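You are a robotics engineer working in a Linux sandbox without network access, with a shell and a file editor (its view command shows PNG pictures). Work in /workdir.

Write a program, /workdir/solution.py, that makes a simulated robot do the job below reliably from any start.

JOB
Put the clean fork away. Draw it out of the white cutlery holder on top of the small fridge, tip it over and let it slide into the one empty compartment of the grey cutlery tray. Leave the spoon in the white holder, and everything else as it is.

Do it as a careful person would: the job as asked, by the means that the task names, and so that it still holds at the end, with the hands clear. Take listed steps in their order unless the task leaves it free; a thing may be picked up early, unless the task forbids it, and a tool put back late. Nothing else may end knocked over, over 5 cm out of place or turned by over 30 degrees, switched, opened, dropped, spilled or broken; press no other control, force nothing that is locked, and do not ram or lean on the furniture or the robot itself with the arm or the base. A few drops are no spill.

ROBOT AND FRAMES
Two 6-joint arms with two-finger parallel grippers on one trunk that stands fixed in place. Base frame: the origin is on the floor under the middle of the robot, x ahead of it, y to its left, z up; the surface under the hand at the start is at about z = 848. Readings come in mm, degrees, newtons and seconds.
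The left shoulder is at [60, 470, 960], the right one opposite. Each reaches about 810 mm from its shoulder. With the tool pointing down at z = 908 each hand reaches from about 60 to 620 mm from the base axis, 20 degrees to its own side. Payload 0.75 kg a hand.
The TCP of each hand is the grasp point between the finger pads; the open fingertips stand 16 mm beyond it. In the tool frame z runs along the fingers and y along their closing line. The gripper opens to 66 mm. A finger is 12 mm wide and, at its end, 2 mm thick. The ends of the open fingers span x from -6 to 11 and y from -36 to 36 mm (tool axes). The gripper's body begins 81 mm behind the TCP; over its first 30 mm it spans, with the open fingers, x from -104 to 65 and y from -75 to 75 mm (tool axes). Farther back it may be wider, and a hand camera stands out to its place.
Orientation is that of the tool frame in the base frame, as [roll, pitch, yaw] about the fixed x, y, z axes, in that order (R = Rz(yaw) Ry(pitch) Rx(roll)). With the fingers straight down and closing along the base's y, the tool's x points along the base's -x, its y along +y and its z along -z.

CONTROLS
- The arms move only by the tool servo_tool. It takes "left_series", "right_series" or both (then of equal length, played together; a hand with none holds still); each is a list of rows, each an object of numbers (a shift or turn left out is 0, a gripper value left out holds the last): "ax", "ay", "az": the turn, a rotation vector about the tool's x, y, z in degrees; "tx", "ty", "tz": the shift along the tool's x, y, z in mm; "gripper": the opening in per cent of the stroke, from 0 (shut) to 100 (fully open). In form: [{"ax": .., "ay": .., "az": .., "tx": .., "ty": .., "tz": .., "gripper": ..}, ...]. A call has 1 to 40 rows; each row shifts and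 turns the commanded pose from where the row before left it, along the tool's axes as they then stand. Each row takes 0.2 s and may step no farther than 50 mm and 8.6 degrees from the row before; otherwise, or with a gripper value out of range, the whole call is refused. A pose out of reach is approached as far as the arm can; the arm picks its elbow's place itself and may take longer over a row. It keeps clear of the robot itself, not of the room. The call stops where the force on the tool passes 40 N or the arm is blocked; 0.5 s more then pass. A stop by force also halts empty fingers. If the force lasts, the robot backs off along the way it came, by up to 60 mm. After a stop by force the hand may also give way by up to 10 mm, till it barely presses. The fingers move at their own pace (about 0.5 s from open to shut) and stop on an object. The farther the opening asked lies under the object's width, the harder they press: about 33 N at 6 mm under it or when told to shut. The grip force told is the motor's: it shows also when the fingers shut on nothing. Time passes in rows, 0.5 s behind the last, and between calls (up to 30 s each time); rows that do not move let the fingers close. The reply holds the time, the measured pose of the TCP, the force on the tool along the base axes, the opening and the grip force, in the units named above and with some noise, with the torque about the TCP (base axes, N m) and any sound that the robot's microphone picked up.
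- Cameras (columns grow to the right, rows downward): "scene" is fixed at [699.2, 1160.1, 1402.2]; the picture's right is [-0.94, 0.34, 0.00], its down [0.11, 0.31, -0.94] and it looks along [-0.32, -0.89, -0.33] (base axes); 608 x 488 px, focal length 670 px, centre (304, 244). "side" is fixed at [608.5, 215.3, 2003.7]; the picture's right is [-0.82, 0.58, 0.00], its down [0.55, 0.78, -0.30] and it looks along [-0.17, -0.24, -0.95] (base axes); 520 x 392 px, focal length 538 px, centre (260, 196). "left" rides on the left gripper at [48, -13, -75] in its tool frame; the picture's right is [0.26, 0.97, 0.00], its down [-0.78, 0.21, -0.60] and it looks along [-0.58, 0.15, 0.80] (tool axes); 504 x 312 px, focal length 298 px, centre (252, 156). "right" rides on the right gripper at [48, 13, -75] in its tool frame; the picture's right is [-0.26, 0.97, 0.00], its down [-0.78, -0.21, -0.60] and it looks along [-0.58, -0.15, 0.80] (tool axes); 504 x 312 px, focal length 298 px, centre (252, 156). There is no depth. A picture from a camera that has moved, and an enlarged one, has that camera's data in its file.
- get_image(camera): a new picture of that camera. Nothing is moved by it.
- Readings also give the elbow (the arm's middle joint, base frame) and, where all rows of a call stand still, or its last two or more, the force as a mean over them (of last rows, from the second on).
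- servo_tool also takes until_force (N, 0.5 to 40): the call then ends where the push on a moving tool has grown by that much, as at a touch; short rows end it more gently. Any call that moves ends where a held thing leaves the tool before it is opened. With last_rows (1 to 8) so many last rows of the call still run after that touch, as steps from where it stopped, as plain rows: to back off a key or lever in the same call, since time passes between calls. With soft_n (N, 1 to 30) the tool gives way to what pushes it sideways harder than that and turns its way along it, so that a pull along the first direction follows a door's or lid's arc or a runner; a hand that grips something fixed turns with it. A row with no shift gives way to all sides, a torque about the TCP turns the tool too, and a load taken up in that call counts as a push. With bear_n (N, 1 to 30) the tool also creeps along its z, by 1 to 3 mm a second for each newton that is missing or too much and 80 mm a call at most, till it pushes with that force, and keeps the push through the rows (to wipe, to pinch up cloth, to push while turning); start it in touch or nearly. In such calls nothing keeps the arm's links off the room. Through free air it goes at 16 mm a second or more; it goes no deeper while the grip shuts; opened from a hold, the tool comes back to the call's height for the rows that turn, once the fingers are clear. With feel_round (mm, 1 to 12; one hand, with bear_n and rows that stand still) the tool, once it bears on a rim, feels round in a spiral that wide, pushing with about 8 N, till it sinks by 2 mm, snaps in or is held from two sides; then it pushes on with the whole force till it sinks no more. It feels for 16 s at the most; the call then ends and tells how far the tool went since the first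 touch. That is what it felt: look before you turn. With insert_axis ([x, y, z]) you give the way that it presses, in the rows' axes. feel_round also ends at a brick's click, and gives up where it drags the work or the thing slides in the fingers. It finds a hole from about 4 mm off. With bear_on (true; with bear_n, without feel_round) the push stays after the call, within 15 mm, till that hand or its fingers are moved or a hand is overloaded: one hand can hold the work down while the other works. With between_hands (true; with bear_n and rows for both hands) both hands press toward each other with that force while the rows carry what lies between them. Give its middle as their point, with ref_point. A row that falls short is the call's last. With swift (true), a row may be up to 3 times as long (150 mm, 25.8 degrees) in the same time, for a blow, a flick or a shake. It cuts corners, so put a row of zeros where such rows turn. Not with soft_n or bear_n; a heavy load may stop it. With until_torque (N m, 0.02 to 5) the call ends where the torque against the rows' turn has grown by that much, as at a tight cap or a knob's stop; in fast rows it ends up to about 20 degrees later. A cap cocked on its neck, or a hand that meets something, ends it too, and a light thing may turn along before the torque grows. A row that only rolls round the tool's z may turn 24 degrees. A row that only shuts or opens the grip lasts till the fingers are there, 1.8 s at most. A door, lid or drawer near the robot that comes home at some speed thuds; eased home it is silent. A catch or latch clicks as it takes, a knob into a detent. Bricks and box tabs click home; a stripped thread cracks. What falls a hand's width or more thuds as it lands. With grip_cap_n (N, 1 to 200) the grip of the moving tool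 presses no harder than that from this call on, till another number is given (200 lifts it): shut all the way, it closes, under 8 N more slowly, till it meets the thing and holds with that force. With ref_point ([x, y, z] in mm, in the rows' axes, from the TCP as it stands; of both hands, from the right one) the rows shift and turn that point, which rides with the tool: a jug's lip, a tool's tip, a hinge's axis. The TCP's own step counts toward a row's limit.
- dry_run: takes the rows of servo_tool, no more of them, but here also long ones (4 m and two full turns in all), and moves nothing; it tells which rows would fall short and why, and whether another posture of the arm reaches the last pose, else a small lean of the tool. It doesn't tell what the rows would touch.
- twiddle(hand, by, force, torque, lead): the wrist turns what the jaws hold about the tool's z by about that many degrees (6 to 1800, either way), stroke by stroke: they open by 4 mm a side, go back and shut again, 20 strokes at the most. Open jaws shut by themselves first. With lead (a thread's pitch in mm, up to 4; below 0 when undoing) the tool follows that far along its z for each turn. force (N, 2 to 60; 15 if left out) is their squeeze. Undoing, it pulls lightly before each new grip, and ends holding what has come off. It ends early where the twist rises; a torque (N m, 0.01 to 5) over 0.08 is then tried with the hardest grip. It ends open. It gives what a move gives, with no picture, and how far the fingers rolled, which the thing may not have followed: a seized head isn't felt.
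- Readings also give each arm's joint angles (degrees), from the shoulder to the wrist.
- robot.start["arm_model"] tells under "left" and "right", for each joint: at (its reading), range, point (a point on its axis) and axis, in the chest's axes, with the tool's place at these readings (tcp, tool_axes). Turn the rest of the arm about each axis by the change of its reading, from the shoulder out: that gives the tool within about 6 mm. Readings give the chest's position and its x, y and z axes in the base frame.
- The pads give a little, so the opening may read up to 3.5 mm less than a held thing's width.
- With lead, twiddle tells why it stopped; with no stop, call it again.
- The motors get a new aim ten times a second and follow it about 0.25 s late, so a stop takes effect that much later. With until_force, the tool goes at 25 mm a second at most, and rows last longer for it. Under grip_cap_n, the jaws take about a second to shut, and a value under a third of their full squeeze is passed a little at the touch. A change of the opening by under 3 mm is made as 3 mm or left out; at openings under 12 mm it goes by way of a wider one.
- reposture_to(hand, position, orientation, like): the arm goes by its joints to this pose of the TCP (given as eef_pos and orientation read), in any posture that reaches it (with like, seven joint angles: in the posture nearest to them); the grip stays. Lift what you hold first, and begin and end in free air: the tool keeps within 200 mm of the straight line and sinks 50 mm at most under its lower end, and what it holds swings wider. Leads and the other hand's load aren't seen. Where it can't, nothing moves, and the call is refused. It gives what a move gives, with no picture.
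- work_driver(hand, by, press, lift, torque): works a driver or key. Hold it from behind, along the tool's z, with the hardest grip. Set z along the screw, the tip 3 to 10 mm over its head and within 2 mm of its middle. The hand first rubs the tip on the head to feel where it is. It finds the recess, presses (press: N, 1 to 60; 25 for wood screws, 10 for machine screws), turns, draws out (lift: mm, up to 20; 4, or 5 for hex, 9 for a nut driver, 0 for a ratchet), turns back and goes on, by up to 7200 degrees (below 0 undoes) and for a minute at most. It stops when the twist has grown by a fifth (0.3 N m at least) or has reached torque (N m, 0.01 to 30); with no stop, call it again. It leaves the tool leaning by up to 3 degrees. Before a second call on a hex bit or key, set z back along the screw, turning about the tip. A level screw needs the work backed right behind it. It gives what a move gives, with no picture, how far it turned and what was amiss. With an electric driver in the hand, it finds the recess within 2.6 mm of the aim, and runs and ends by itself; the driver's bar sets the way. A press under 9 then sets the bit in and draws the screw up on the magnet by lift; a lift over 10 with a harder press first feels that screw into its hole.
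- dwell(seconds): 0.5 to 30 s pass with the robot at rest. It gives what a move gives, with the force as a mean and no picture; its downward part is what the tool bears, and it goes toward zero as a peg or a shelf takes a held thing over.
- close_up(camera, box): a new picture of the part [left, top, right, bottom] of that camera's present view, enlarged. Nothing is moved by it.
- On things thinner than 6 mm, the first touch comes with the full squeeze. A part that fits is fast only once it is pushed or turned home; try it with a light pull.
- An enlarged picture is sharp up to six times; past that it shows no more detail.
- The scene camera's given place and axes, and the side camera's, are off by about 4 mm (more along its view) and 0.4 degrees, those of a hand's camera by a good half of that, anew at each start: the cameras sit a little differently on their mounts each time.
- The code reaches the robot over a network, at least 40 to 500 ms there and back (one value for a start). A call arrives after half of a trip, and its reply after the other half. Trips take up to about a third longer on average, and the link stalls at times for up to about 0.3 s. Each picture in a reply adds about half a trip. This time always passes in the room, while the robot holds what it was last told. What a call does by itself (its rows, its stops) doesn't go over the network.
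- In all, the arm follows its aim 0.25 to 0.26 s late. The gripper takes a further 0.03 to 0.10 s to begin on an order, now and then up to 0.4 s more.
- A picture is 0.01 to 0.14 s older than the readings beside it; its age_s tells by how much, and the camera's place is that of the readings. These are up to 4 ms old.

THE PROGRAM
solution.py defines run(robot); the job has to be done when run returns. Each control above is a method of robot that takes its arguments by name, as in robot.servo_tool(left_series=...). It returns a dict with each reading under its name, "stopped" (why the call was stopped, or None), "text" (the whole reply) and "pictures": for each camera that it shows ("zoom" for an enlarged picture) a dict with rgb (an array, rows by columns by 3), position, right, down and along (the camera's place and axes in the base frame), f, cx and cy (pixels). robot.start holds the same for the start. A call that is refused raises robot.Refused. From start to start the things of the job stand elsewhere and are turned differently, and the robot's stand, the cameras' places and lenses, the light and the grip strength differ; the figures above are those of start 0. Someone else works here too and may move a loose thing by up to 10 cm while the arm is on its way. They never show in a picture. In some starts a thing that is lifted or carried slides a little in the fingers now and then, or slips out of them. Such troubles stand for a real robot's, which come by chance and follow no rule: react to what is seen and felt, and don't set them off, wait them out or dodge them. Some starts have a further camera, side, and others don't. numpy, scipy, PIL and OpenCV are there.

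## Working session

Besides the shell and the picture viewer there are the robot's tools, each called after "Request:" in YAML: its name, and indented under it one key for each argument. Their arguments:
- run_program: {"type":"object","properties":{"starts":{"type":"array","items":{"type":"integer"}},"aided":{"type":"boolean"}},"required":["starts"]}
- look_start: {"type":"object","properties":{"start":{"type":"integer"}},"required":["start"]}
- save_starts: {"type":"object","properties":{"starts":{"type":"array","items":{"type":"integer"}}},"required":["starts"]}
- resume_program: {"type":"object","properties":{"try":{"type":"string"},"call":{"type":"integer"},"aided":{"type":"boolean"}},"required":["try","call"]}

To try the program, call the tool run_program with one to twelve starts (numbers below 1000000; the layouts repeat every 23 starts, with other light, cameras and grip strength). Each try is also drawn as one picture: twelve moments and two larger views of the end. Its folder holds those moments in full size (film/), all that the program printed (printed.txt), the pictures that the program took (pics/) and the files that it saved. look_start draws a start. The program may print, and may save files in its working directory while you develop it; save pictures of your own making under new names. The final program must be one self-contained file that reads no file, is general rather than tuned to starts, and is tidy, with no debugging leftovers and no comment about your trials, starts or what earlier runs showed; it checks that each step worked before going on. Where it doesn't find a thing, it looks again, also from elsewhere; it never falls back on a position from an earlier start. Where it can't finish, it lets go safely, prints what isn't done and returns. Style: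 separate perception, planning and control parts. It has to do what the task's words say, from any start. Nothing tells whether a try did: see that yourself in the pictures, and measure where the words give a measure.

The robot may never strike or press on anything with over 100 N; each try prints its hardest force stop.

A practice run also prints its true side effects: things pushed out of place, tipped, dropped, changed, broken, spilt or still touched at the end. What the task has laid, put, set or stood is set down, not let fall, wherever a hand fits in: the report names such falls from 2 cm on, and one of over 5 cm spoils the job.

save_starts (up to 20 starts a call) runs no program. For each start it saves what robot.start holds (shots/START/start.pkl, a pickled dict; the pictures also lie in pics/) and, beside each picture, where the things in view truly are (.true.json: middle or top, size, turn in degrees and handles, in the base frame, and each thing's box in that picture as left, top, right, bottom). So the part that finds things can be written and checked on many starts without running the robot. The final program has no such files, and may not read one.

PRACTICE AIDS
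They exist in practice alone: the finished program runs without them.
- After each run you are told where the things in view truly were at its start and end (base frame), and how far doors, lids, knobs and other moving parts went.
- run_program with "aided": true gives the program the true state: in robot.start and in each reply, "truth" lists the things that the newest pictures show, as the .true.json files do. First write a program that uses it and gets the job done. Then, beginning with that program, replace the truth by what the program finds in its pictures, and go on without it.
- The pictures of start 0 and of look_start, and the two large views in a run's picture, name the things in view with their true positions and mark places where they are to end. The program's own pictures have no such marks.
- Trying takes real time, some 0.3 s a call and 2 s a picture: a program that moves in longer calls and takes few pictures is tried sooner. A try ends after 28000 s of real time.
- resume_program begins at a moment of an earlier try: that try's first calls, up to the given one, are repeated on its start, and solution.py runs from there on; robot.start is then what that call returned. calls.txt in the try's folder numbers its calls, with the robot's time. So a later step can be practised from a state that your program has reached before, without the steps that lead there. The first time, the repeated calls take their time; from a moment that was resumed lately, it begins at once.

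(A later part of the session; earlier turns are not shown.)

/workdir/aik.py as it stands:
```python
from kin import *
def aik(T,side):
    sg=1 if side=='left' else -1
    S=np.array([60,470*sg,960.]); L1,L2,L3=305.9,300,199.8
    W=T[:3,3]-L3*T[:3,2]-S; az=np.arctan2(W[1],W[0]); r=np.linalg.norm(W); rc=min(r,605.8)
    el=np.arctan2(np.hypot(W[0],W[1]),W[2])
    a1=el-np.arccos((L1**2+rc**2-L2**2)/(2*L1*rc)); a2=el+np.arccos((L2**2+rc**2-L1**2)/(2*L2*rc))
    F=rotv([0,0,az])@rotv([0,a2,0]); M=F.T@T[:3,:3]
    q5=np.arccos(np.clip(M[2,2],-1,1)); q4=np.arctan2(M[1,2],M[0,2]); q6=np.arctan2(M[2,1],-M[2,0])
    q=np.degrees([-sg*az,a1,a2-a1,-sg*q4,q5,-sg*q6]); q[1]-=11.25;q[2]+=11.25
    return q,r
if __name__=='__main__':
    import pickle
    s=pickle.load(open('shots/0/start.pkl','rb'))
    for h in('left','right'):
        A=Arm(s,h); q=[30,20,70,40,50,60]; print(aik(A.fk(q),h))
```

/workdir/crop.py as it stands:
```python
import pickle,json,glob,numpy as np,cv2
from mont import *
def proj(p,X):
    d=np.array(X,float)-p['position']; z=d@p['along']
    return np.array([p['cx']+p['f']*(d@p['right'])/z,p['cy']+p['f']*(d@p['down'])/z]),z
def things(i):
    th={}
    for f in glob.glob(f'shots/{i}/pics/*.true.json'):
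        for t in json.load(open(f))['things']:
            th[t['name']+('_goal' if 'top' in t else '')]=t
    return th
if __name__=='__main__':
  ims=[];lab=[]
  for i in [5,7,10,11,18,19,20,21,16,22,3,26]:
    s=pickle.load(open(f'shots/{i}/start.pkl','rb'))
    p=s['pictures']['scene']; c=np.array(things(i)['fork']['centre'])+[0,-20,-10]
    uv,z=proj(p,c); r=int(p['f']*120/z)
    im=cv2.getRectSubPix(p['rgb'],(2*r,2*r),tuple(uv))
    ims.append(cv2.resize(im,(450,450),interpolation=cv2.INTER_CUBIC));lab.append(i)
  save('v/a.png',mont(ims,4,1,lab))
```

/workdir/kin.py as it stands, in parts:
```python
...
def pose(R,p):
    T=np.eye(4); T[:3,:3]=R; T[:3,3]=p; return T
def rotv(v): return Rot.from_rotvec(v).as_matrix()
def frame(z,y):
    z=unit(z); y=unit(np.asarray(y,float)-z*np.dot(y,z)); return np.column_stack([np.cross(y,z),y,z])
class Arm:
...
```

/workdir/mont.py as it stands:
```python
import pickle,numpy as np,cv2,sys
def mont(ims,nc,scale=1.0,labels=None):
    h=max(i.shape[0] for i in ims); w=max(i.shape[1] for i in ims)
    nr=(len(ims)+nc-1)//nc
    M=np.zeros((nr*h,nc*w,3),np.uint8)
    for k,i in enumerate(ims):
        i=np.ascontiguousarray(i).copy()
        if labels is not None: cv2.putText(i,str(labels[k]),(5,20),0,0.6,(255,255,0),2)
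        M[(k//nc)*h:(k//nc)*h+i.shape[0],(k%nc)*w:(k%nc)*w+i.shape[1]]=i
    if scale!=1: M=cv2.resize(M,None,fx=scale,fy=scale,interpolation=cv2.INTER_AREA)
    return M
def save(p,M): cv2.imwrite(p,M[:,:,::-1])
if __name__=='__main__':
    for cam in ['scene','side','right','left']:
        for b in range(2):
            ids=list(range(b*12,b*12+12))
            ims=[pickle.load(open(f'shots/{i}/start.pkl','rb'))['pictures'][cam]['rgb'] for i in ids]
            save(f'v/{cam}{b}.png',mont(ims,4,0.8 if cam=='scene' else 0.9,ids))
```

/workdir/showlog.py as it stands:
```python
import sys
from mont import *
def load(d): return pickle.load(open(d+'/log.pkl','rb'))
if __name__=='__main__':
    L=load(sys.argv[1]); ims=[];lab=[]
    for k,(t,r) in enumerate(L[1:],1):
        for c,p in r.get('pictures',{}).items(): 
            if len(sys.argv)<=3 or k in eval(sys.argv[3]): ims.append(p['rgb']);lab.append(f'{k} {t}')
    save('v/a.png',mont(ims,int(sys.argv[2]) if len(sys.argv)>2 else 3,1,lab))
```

View /workdir/v/a.png

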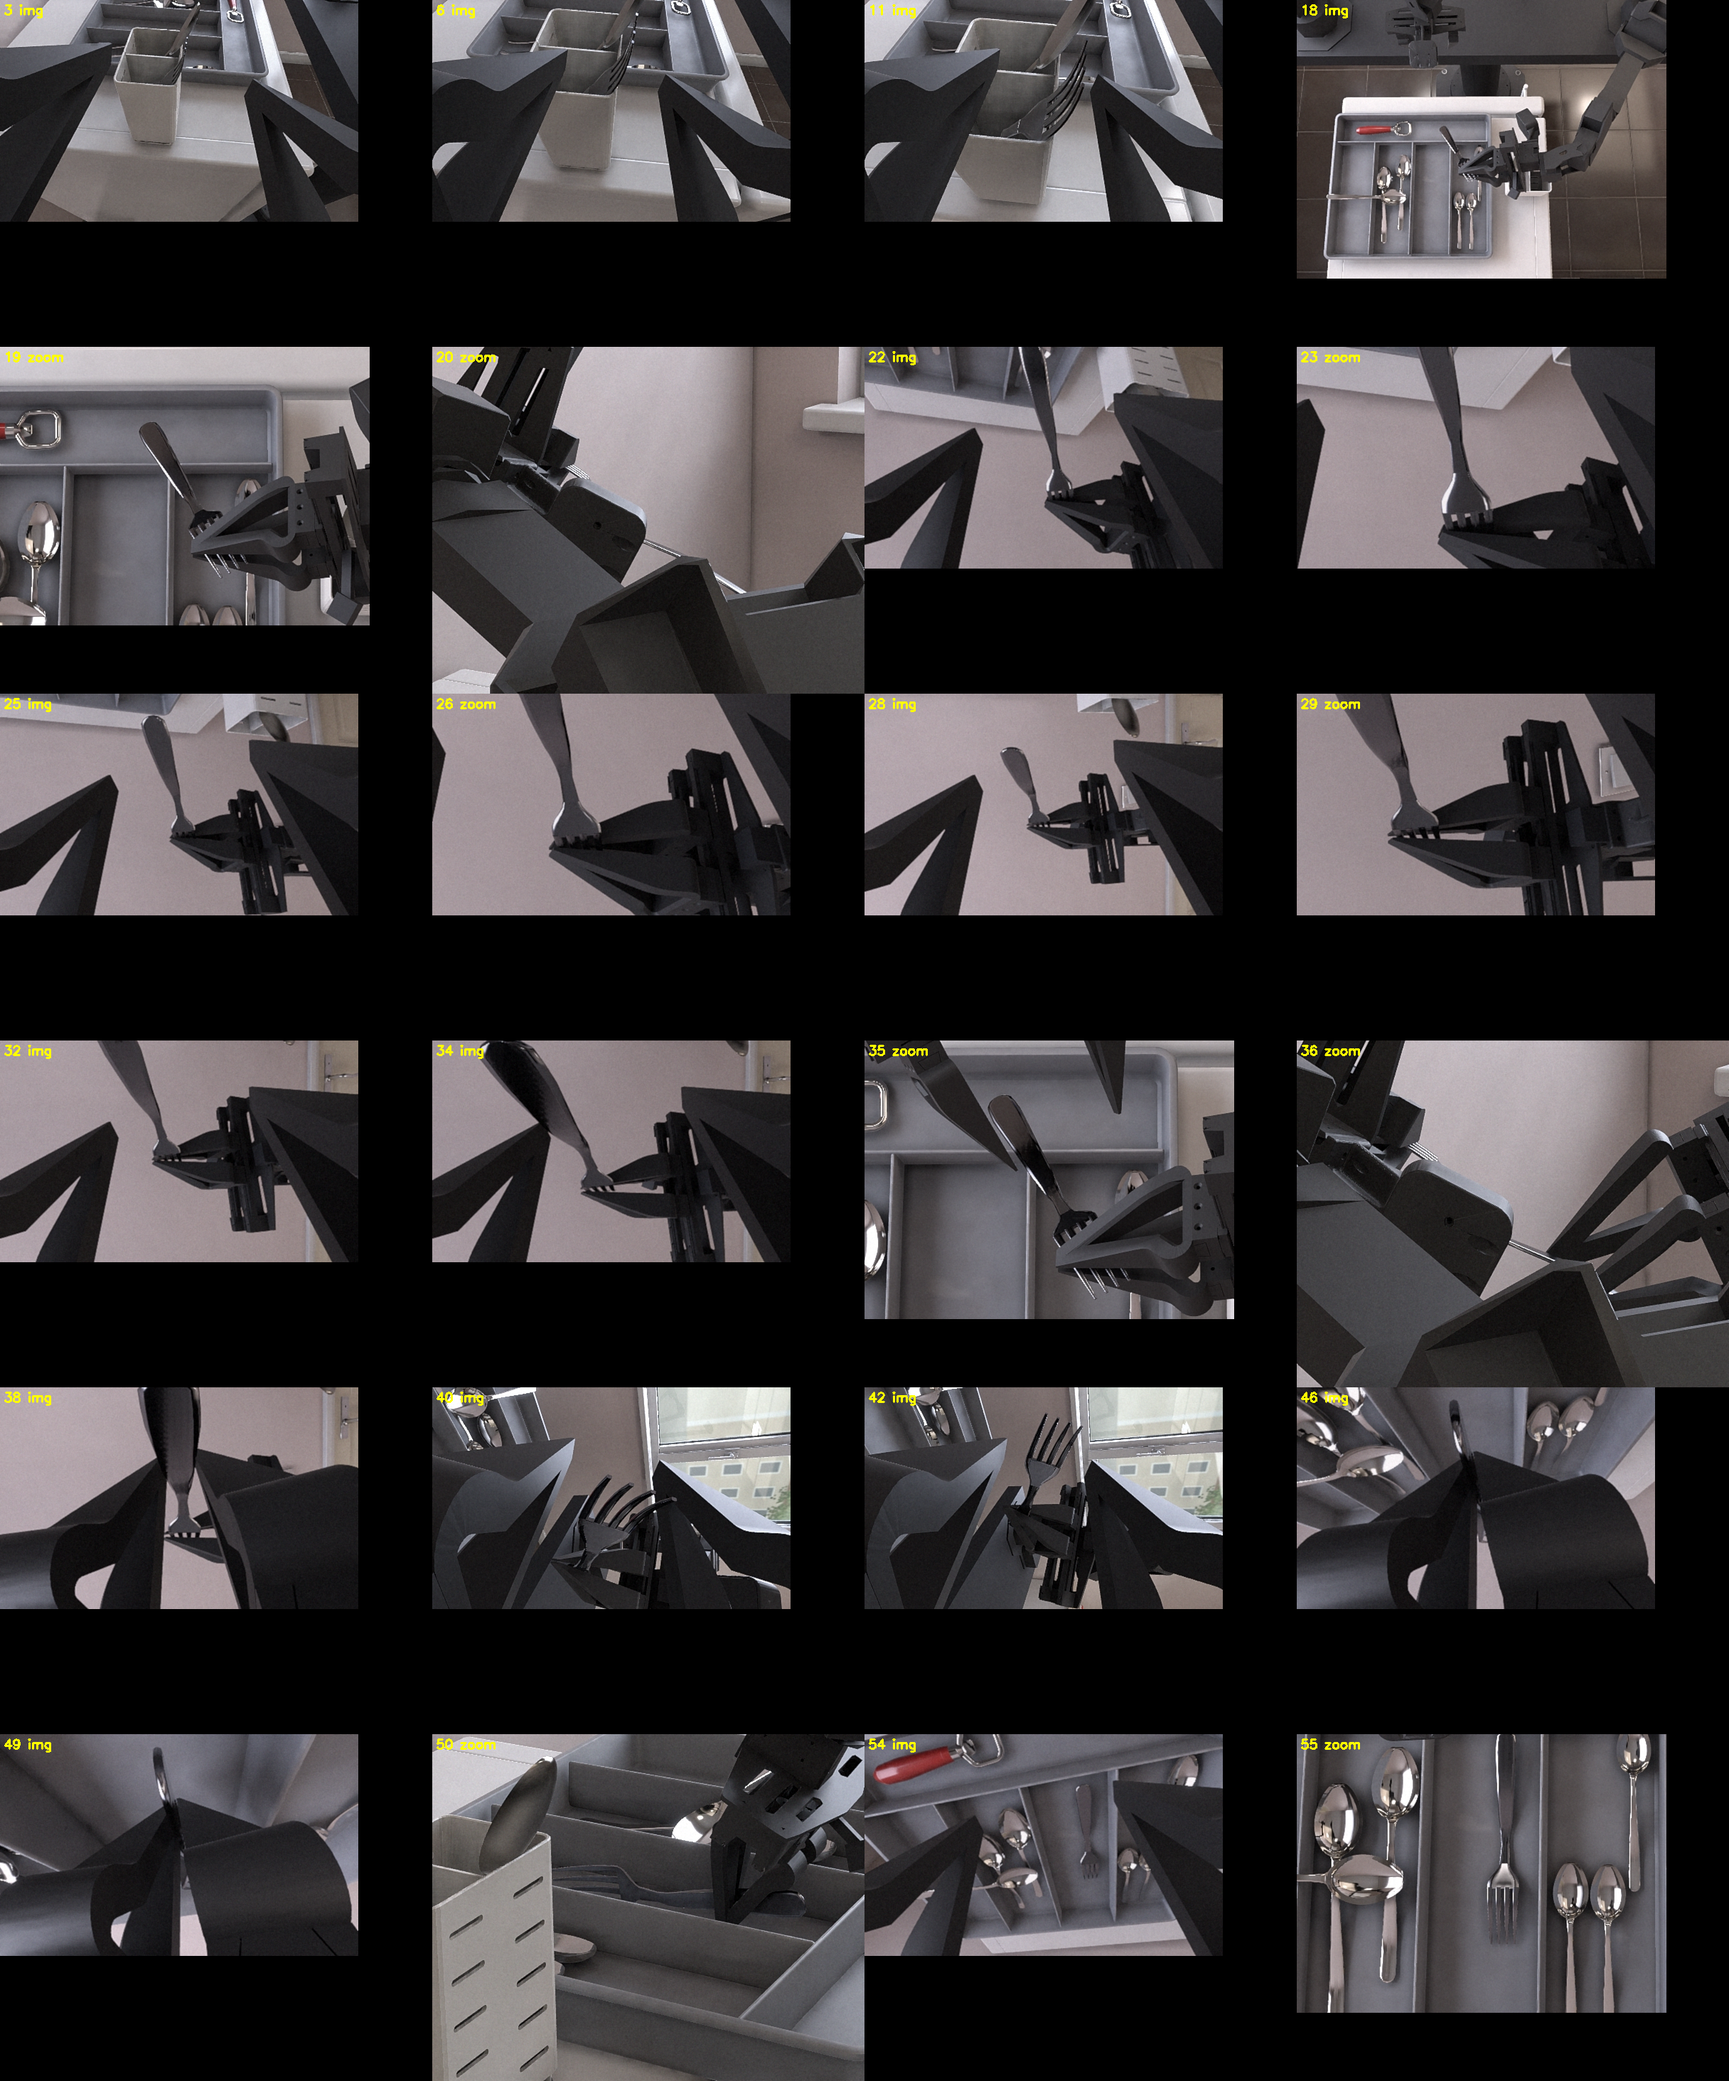

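```bash
cd /workdir; cat > t7.py <<'E'
from aik import *
from crop import things
import pickle
np.set_printoptions(precision=0,suppress=True,linewidth=160)
s=pickle.load(open('shots/0/start.pkl','rb'))
print(Arm(s,'left').rng.T, Arm(s,'right').rng.T)
for i in range(23):
    th=things(i); h=np.array(th['cutlery holder']['centre']); g=np.array(th['cutlery tray_goal']['top']) if 'cutlery tray_goal' in th else None
    f=h+[-31,35,87]
    out=[i,h]
    for zx in(.08,.25): out.append(round(aik(pose(frame((zx,-.95,-.3),(-1,0,-.22)),f),'left')[1]))
    for z in((.42,0,-.9),(.45,.2,-.87),(.55,.25,-.8)):
        q,r=aik(pose(frame(z,np.cross((1,0,0),z)),g+[-50,0,18]),'right'); out.append(round(r))
    print(*out,q)
for P in((480,0,1170),(520,-40,1170),(560,-40,1170),(560,-80,1170),(600,-80,1170)):
  for yaw in(0,15,30):
    Z=rotv([0,0,np.radians(yaw)]);P=np.array(P)
    L=pose(Z@frame((0,-1,-.05),(-1,0,0)),P); R=pose(Z@frame((0,1,0),(-1,0,0)),P+Z@[0,-45,-90])
    print(P,yaw,*aik(L,'left'),*aik(R,'right'))
E
python3 t7.py
```

```text
[[-175. -104.    2. -175. -105. -175.]
 [ 175.   70.  178.  175.  126.  175.]] [[-175. -104.    2. -175. -105. -175.]
 [ 175.   70.  178.  175.  126.  175.]]
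0 [536. 110. 917.] 462 433 520 488 465 [ 40.  30.  91. -24.  24.  64.]
1 [528. 110. 917.] 454 425 514 482 459 [ 41.  30.  93. -25.  24.  67.]
2 [515.  60. 917.] 460 433 472 442 418 [ 37.  23. 104. -25.  18.  64.]Traceback (most recent call last):
  File "/workdir/t7.py", line 8, in <module>
    th=things(i); h=np.array(th['cutlery holder']['centre']); g=np.array(th['cutlery tray_goal']['top']) if 'cutlery tray_goal' in th else None
                             ~~^^^^^^^^^^^^^^^^^^
KeyError: 'cutlery holder'
```

```bash
cd /workdir; python3 showlog.py runs/008_start19 4
```

```text
(no output)
```

View /workdir/v/a.png

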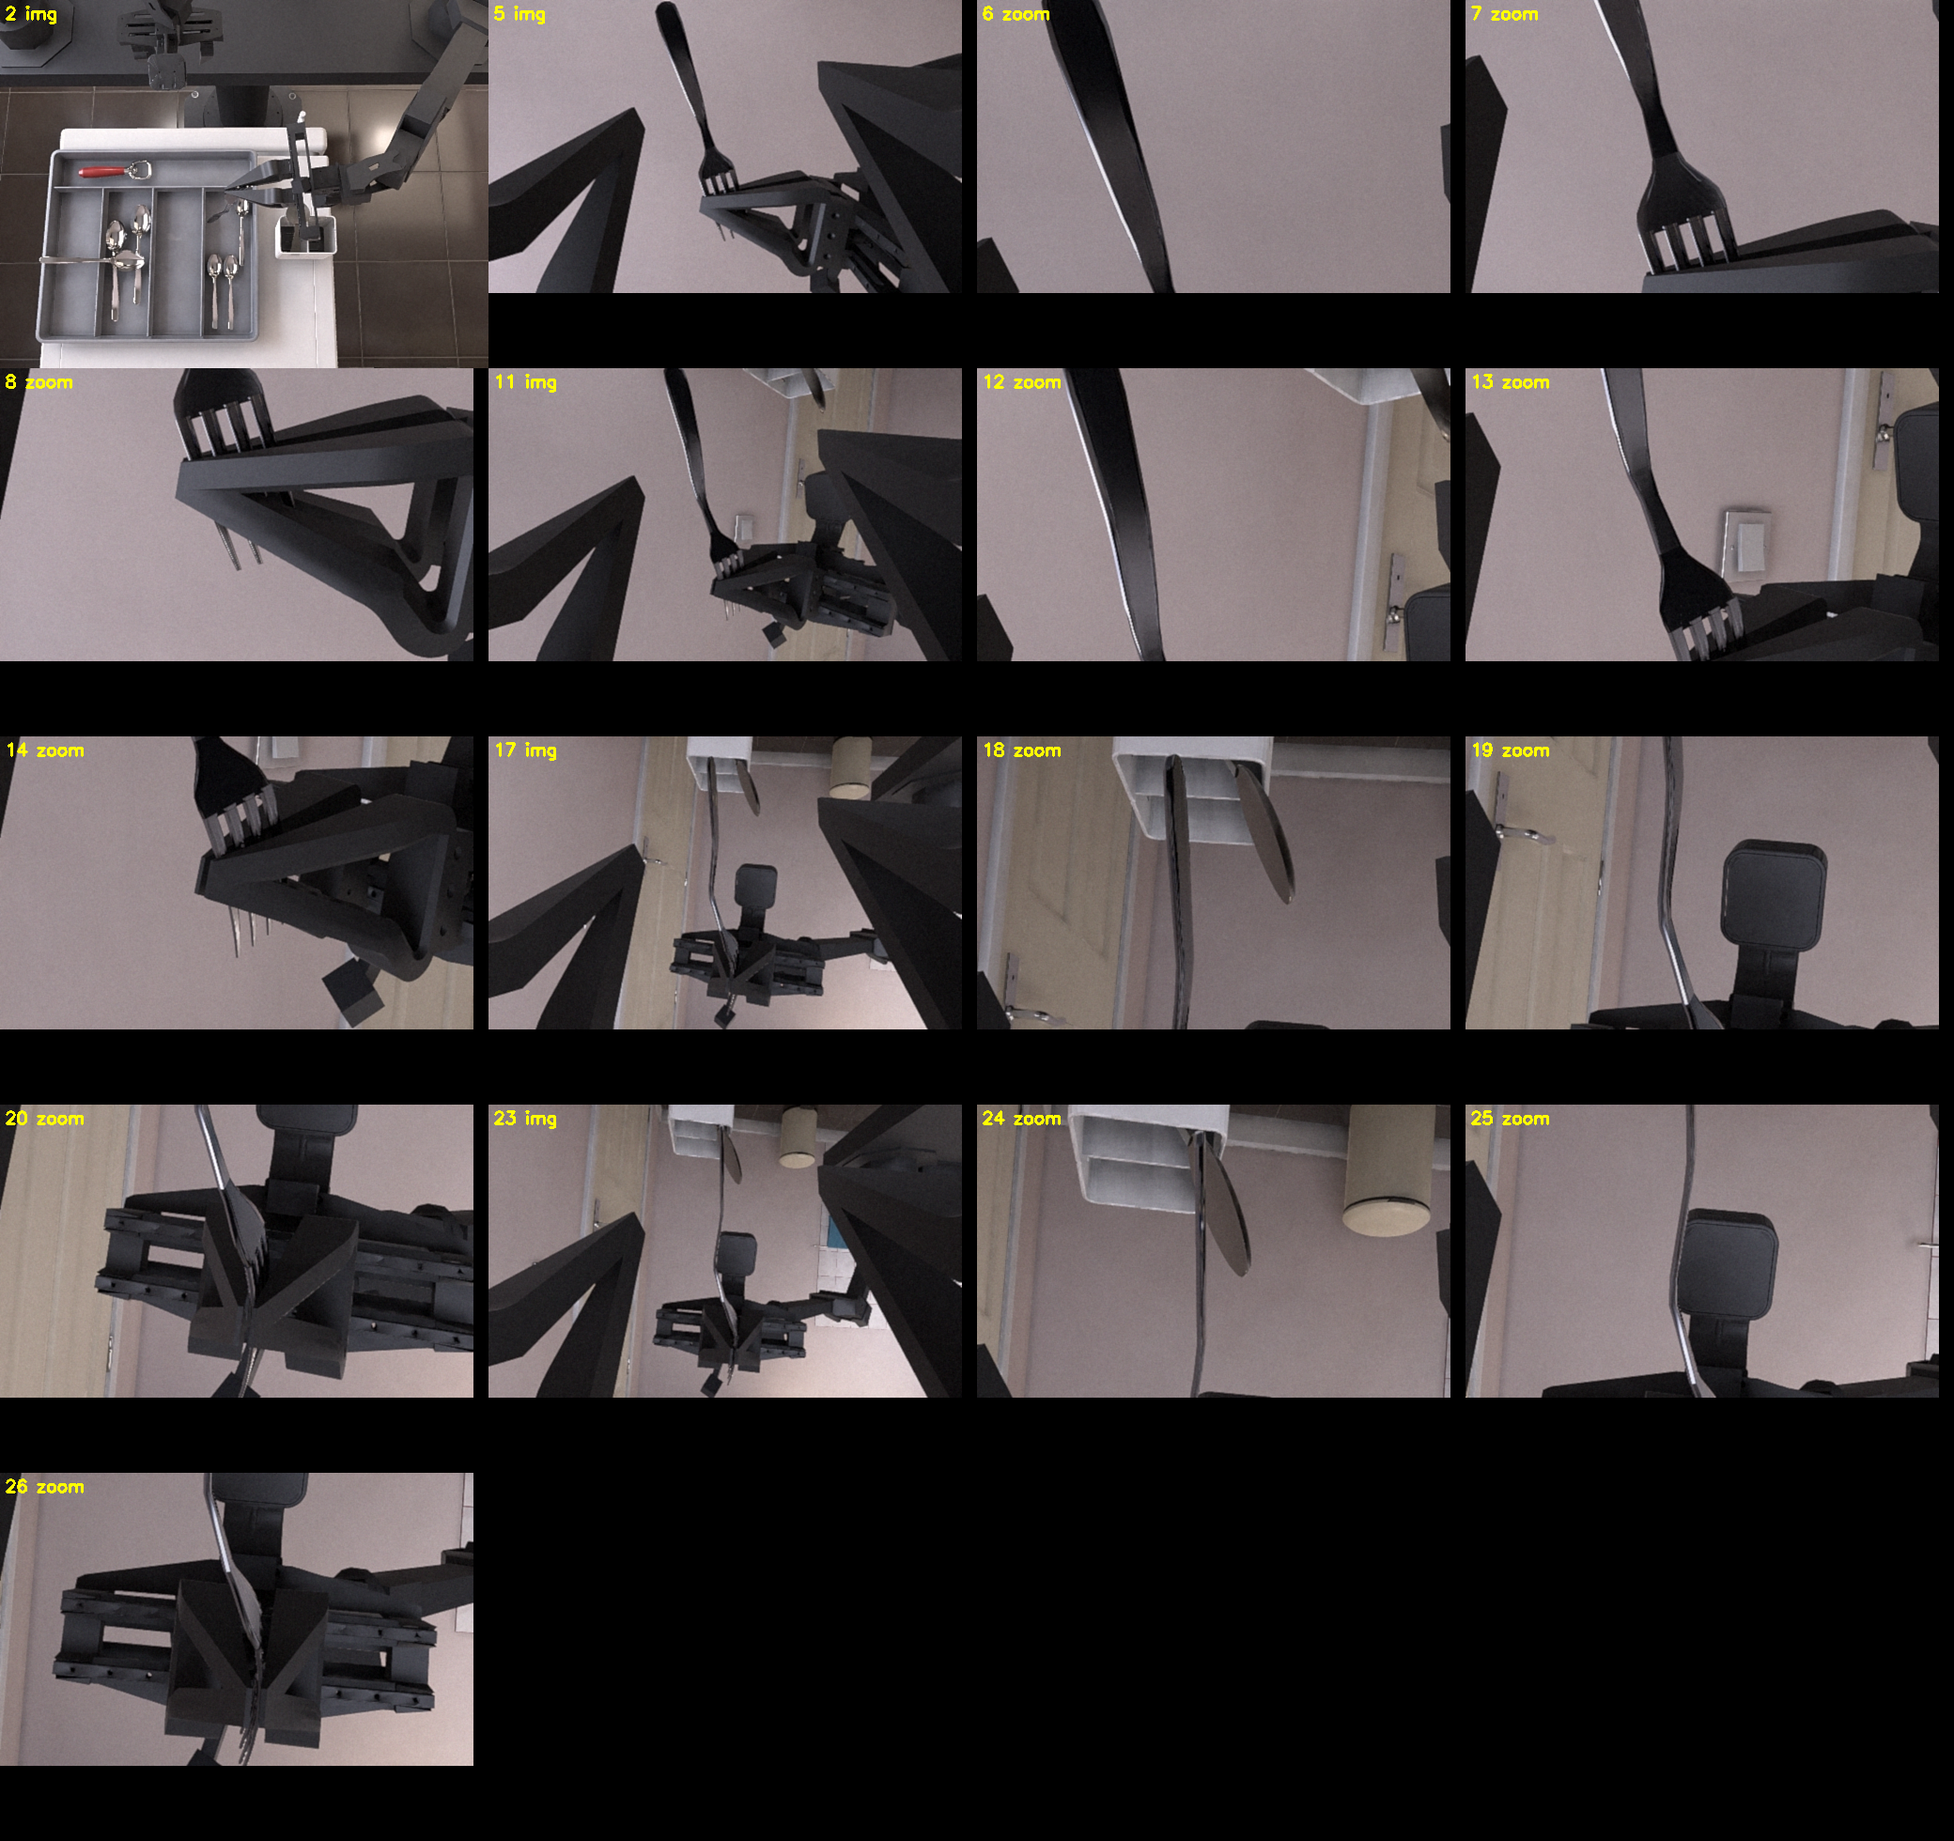

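```bash
cd /workdir; python3 - <<'E'
from crop import things
for k,v in things(3).items(): print(k,v)
E
sed -i "s/h=np.array(th\['cutlery holder'\]\['centre'\])/h=np.array([v for k,v in th.items() if 'holder' in k and 'centre' in v][0]['centre'])/" t7.py; python3 t7.py
```

```text
fork {'name': 'fork', 'centre': [606.0, 174.0, 941.0], 'size': [172.0, 25.0, 13.0], 'yaw': 152.0, 'tilt': 64, 'foot_top_z': [860.0, 1021.0]}
cutlery tray_goal {'name': 'cutlery tray', 'top': [643.0, -90.0, 854.0], 'size': [85.0, 266.0], 'yaw': 90.0}
tablespoon {'name': 'tablespoon', 'centre': [602.0, 137.0, 948.0], 'size': [182.0, 40.0, 13.0], 'yaw': 172.0, 'tilt': 63, 'foot_top_z': [864.0, 1033.0]}
bottle opener {'name': 'bottle opener', 'centre': [468.0, -218.0, 866.0], 'size': [140.0, 41.0, 23.0], 'yaw': 94.0, 'tilt': 0, 'foot_top_z': [854.0, 877.0], 'handles': [[470.0, -249.0, 865.0]]}
teaspoon {'name': 'teaspoon', 'centre': [584.0, 31.0, 861.0], 'size': [140.0, 29.0, 14.0], 'yaw': 180.0, 'tilt': 0, 'foot_top_z': [854.0, 868.0], 'handles': [[603.0, 31.0, 861.0]]}
spoon {'name': 'spoon', 'centre': [644.0, -246.0, 885.0], 'size': [189.0, 39.0, 18.0], 'yaw': 89.0, 'tilt': 9, 'foot_top_z': [860.0, 909.0], 'handles': [[643.0, -272.0, 889.0]]}
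cutlery tray {'name': 'cutlery tray', 'centre': [610.0, -138.0, 870.0], 'size': [400.0, 360.0, 40.0], 'yaw': 90.0, 'tilt': 0, 'foot_top_z': [850.0, 890.0]}
[[-175. -104.    2. -175. -105. -175.]
 [ 175.   70.  178.  175.  126.  175.]] [[-175. -104.    2. -175. -105. -175.]
 [ 175.   70.  178.  175.  126.  175.]]
0 [536. 110. 917.] 462 433 520 488 465 [ 40.  30.  91. -24.  24.  64.]
1 [528. 110. 917.] 454 425 514 482 459 [ 41.  30.  93. -25.  24.  67.]
2 [515.  60. 917.] 460 433 472 442 418 [ 37.  23. 104. -25.  18.  64.]Traceback (most recent call last):
  File "/workdir/t7.py", line 8, in <module>
    th=things(i); h=np.array([v for k,v in th.items() if 'holder' in k and 'centre' in v][0]['centre']); g=np.array(th['cutlery tray_goal']['top']) if 'cutlery tray_goal' in th else None
                             ~~~~~~~~~~~~~~~~~~~~~~~~~~~~~~~~~~~~~~~~~~~~~~~~~~~~~~~~~~~~^^^
IndexError: list index out of range
```

```bash
cd /workdir; sed -i "s/h=np.array(\[v for k,v in th.items() if 'holder' in k and 'centre' in v\]\[0\]\['centre'\])/h=np.array(th['cutlery tray']['centre'])+[0,280,47]/" t7.py; python3 t7.py; python3 - <<'E'
from crop import things
for i in range(40):
    t=things(i); print(i,[(k[:8],t[k]['centre'],t[k]['yaw'],t[k]['tilt']) for k in('cutlery holder','fork','tablespoon') if k in t])
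E
```

```text
[[-175. -104.    2. -175. -105. -175.]
 [ 175.   70.  178.  175.  126.  175.]] [[-175. -104.    2. -175. -105. -175.]
 [ 175.   70.  178.  175.  126.  175.]]
0 [536. 110. 917.] 462 433 520 488 465 [ 40.  30.  91. -24.  24.  64.]
1 [528. 110. 917.] 454 425 514 482 459 [ 41.  30.  93. -25.  24.  67.]
2 [515.  60. 917.] 460 433 472 442 418 [ 37.  23. 104. -25.  18.  64.]
3 [610. 142. 917.] 524 493 595 565 542 [ 38.  45.  65. -14.  35.  52.]
4 [538.  60. 917.] 480 453 489 460 436 [ 35.  26.  99. -20.  19.  57.]
5 [645.  60. 917.] 578 550 576 550 526 [28. 42. 71. -5. 31. 37.]
6 [518.  60. 917.] 463 436 474 444 420 [ 37.  23. 103. -24.  18.  63.]
7 [610. 141. 917.] 524 494 595 564 541 [ 38.  45.  65. -14.  35.  52.]
8 [645. 110. 917.] 564 534 603 575 551 [33. 47. 60. -9. 36. 44.]
9 [580.  60. 917.] 518 490 522 495 471 [ 32.  31.  89. -12.  23.  47.]
10 [610.  17. 917.] 562 535 524 500 476 [26. 32. 88. -2. 23. 33.]
11 [607.  10. 917.] 562 535 518 494 470 [25. 31. 89. -1. 22. 31.]
12 [567.  60. 917.] 507 479 512 484 460 [ 33.  30.  93. -14.  22.  50.]
13 [613.  60. 917.] 549 520 549 522 498 [30. 36. 81. -8. 27. 41.]
14 [650. 110. 917.] 569 539 607 579 556 [33. 48. 58. -8. 37. 43.]
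15 [541. 110. 917.] 466 437 523 492 469 [ 40.  31.  90. -23.  25.  63.]
16 [609.  10. 917.] 564 537 520 496 472 [25. 32. 89. -1. 22. 31.]
17 [568. 110. 917.] 492 462 543 513 489 [ 38.  35.  84. -18.  27.  57.]
18 [553. 110. 917.] 477 448 532 501 478 [ 39.  33.  87. -21.  26.  60.]
19 [541. 110. 917.] 466 437 523 492 469 [ 40.  31.  90. -23.  25.  63.]
20 [609.  10. 917.] 564 537 520 496 472 [25. 32. 89. -1. 22. 31.]
21 [568. 110. 917.] 492 462 543 513 489 [ 38.  35.  84. -18.  27.  57.]
22 [553. 110. 917.] 477 448 532 501 478 [ 39.  33.  87. -21.  26.  60.]
[ 480    0 1170] 0 [33. 30. 63. 88. 57. 89.] 545.8323284618986 [  28.   29.   83.  101.   64. -115.] 491.44179716422167
[ 480    0 1170] 15 [37. 21. 76. 95. 38. 82.] 510.8234167741897 [  26.   42.   61.   92.   79. -103.] 550.070353812575
[ 480    0 1170] 30 [ 43.  16.  84. 111.  18.  67.] 489.1342072418895 [ 25.  66.  13.  91.  94. -80.] 612.5032263460783
[ 520  -40 1170] 0 [ 34.  47.  31.  79.  58. 106.] 596.9663921943298 [  22.   33.   77.   98.   69. -111.] 510.1950999372691
[ 520  -40 1170] 15 [38. 34. 55. 84. 37. 95.] 561.950768053963 [ 20.  47.  50.  91.  85. -98.] 570.7563382957953
[ 520  -40 1170] 30 [43. 28. 65. 91. 17. 88.] 540.2267716054837 [ 21.  67.  13.  92.  99. -80.] 633.3343854490056
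[ 560  -40 1170] 0 [ 32.  57.  13.  75.  61. 114.] 628.3063531506859 [  20.   41.   62.   95.   70. -104.] 546.5336586158257
[ 560  -40 1170] 15 [ 35.  45.  36.  75.  41. 107.] 591.6560348954355 [ 19.  66.  13.  89.  86. -80.] 607.6442296970424
[ 560  -40 1170] 30 [ 40.  36.  52.  76.  20. 104.] 567.6820730540746 [ 19.  67.  13.  92. 101. -81.] 670.3017557727785
[ 560  -80 1170] 0 [ 35.  58.  13.  74.  58. 114.] 649.0029399200677 [  16.   38.   68.   94.   74. -106.] 534.3061294800949
[ 560  -80 1170] 15 [ 39.  57.  13.  62.  42. 124.] 614.0331980504151 [ 15.  57.  32.  90.  90. -89.] 596.1108967852854
[ 560  -80 1170] 30 [ 43.  45.  36.  54.  21. 127.] 592.3155044606002 [ 16.  67.  13.  92. 104. -80.] 658.380350025564
[ 600  -80 1170] 0 [ 33.  59.  13.  76.  60. 113.] 680.2975937226964 [ 15.  48.  50.  92.  75. -98.] 571.911741442681
[ 600  -80 1170] 15 [ 36.  58.  13.  64.  44. 121.] 643.8206009594367 [ 14.  67.  13.  90.  91. -80.] 634.0480371749801
[ 600  -80 1170] 30 [ 41.  57.  13.  42.  30. 141.] 620.0448597739551 [ 15.  68.  13.  92. 105. -81.] 696.3165122986702
0 [('cutlery ', [536.0, 110.0, 917.0], 90.0, 0), ('fork', [530.0, 136.0, 947.0], 160.0, 66), ('tablespo', [528.0, 95.0, 951.0], -175.0, 64)]
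1 [('cutlery ', [528.0, 110.0, 917.0], 90.0, 0), ('fork', [522.0, 136.0, 947.0], 160.0, 66), ('tablespo', [520.0, 95.0, 951.0], -175.0, 64)]
2 [('cutlery ', [515.0, 60.0, 917.0], 90.0, 0), ('fork', [509.0, 86.0, 947.0], 160.0, 66), ('tablespo', [507.0, 45.0, 951.0], -175.0, 64)]
3 [('fork', [606.0, 174.0, 941.0], 152.0, 64), ('tablespo', [602.0, 137.0, 948.0], 172.0, 63)]
4 [('cutlery ', [538.0, 60.0, 917.0], 90.0, 0), ('fork', [532.0, 86.0, 947.0], 160.0, 66), ('tablespo', [530.0, 45.0, 951.0], -175.0, 64)]
5 [('cutlery ', [645.0, 60.0, 917.0], 90.0, 0), ('fork', [639.0, 86.0, 947.0], 160.0, 66), ('tablespo', [637.0, 45.0, 951.0], -175.0, 64)]
6 [('cutlery ', [518.0, 60.0, 917.0], 90.0, 0), ('fork', [512.0, 86.0, 947.0], 160.0, 66), ('tablespo', [510.0, 45.0, 951.0], -175.0, 64)]
7 [('cutlery ', [610.0, 146.0, 914.0], 90.0, 5), ('fork', [606.0, 174.0, 941.0], 153.0, 64), ('tablespo', [603.0, 136.0, 948.0], 173.0, 63)]
8 [('fork', [639.0, 136.0, 947.0], 160.0, 66), ('tablespo', [637.0, 95.0, 951.0], -175.0, 64)]
9 [('cutlery ', [580.0, 60.0, 917.0], 90.0, 0), ('fork', [574.0, 86.0, 947.0], 160.0, 66), ('tablespo', [572.0, 45.0, 951.0], -175.0, 64)]
10 [('cutlery ', [610.0, 17.0, 917.0], 90.0, 0), ('fork', [604.0, 43.0, 947.0], 160.0, 66), ('tablespo', [602.0, 2.0, 951.0], -175.0, 64)]
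11 [('cutlery ', [607.0, 10.0, 917.0], 90.0, 0), ('fork', [601.0, 36.0, 947.0], 160.0, 66), ('tablespo', [599.0, -5.0, 951.0], -175.0, 64)]
12 [('cutlery ', [567.0, 60.0, 917.0], 90.0, 0), ('fork', [561.0, 86.0, 947.0], 160.0, 66), ('tablespo', [559.0, 45.0, 951.0], -175.0, 64)]
13 [('cutlery ', [613.0, 60.0, 917.0], 90.0, 0), ('fork', [607.0, 86.0, 947.0], 160.0, 66), ('tablespo', [605.0, 45.0, 951.0], -175.0, 64)]
14 [('fork', [644.0, 136.0, 947.0], 160.0, 66), ('tablespo', [642.0, 95.0, 951.0], -175.0, 64)]
15 [('cutlery ', [541.0, 110.0, 917.0], 90.0, 0), ('fork', [535.0, 136.0, 947.0], 160.0, 66), ('tablespo', [533.0, 95.0, 951.0], -175.0, 64)]
16 [('cutlery ', [609.0, 10.0, 917.0], 90.0, 0), ('fork', [603.0, 36.0, 947.0], 160.0, 66), ('tablespo', [601.0, -5.0, 951.0], -175.0, 64)]
17 [('cutlery ', [568.0, 110.0, 917.0], 90.0, 0), ('fork', [562.0, 136.0, 947.0], 160.0, 66), ('tablespo', [560.0, 95.0, 951.0], -175.0, 64)]
18 [('cutlery ', [553.0, 110.0, 917.0], 90.0, 0), ('fork', [547.0, 136.0, 947.0], 160.0, 66), ('tablespo', [545.0, 95.0, 951.0], -175.0, 64)]
19 [('cutlery ', [541.0, 110.0, 917.0], 90.0, 0), ('fork', [535.0, 136.0, 947.0], 160.0, 66), ('tablespo', [533.0, 95.0, 951.0], -175.0, 64)]
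20 [('cutlery ', [609.0, 10.0, 917.0], 90.0, 0), ('fork', [603.0, 36.0, 947.0], 160.0, 66), ('tablespo', [601.0, -5.0, 951.0], -175.0, 64)]
21 [('cutlery ', [568.0, 110.0, 917.0], 90.0, 0), ('fork', [562.0, 136.0, 947.0], 160.0, 66), ('tablespo', [560.0, 95.0, 951.0], -175.0, 64)]
22 [('cutlery ', [553.0, 110.0, 917.0], 90.0, 0), ('fork', [547.0, 136.0, 947.0], 160.0, 66), ('tablespo', [545.0, 95.0, 951.0], -175.0, 64)]
23 [('cutlery ', [536.0, 110.0, 917.0], 90.0, 0), ('fork', [530.0, 136.0, 947.0], 160.0, 66), ('tablespo', [528.0, 95.0, 951.0], -175.0, 64)]
24 [('cutlery ', [528.0, 110.0, 917.0], 90.0, 0), ('fork', [522.0, 136.0, 947.0], 160.0, 66), ('tablespo', [520.0, 95.0, 951.0], -175.0, 64)]
25 [('cutlery ', [515.0, 60.0, 917.0], 90.0, 0), ('fork', [509.0, 86.0, 947.0], 160.0, 66), ('tablespo', [507.0, 45.0, 951.0], -175.0, 64)]
26 [('cutlery ', [610.0, 147.0, 914.0], 90.0, 5), ('fork', [606.0, 175.0, 941.0], 152.0, 64), ('tablespo', [602.0, 137.0, 948.0], 172.0, 63)]
27 [('cutlery ', [538.0, 60.0, 917.0], 90.0, 0), ('fork', [532.0, 86.0, 947.0], 160.0, 66), ('tablespo', [530.0, 45.0, 951.0], -175.0, 64)]
28 [('cutlery ', [645.0, 60.0, 917.0], 90.0, 0), ('fork', [639.0, 86.0, 947.0], 160.0, 66), ('tablespo', [637.0, 45.0, 951.0], -175.0, 64)]
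29 [('cutlery ', [518.0, 60.0, 917.0], 90.0, 0), ('fork', [512.0, 86.0, 947.0], 160.0, 66), ('tablespo', [510.0, 45.0, 951.0], -175.0, 64)]
30 [('cutlery ', [610.0, 146.0, 914.0], 90.0, 5), ('fork', [606.0, 174.0, 941.0], 153.0, 64), ('tablespo', [603.0, 136.0, 948.0], 173.0, 63)]
31 [('fork', [639.0, 136.0, 947.0], 160.0, 66), ('tablespo', [637.0, 95.0, 951.0], -175.0, 64)]
32 [('cutlery ', [580.0, 60.0, 917.0], 90.0, 0), ('fork', [574.0, 86.0, 947.0], 160.0, 66), ('tablespo', [572.0, 45.0, 951.0], -175.0, 64)]
33 [('cutlery ', [610.0, 17.0, 917.0], 90.0, 0), ('fork', [604.0, 43.0, 947.0], 160.0, 66), ('tablespo', [602.0, 2.0, 951.0], -175.0, 64)]
34 [('cutlery ', [607.0, 10.0, 917.0], 90.0, 0), ('fork', [601.0, 36.0, 947.0], 160.0, 66), ('tablespo', [599.0, -5.0, 951.0], -175.0, 64)]
35 [('cutlery ', [567.0, 60.0, 917.0], 90.0, 0), ('fork', [561.0, 86.0, 947.0], 160.0, 66), ('tablespo', [559.0, 45.0, 951.0], -175.0, 64)]
36 [('cutlery ', [613.0, 60.0, 917.0], 90.0, 0), ('fork', [607.0, 86.0, 947.0], 160.0, 66), ('tablespo', [605.0, 45.0, 951.0], -175.0, 64)]
37 [('cutlery ', [650.0, 110.0, 917.0], 90.0, 0), ('fork', [644.0, 136.0, 947.0], 160.0, 66), ('tablespo', [642.0, 95.0, 951.0], -175.0, 64)]
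38 [('cutlery ', [541.0, 110.0, 917.0], 90.0, 0), ('fork', [535.0, 136.0, 947.0], 160.0, 66), ('tablespo', [533.0, 95.0, 951.0], -175.0, 64)]
39 [('cutlery ', [609.0, 10.0, 917.0], 90.0, 0), ('fork', [603.0, 36.0, 947.0], 160.0, 66), ('tablespo', [601.0, -5.0, 951.0], -175.0, 64)]
```

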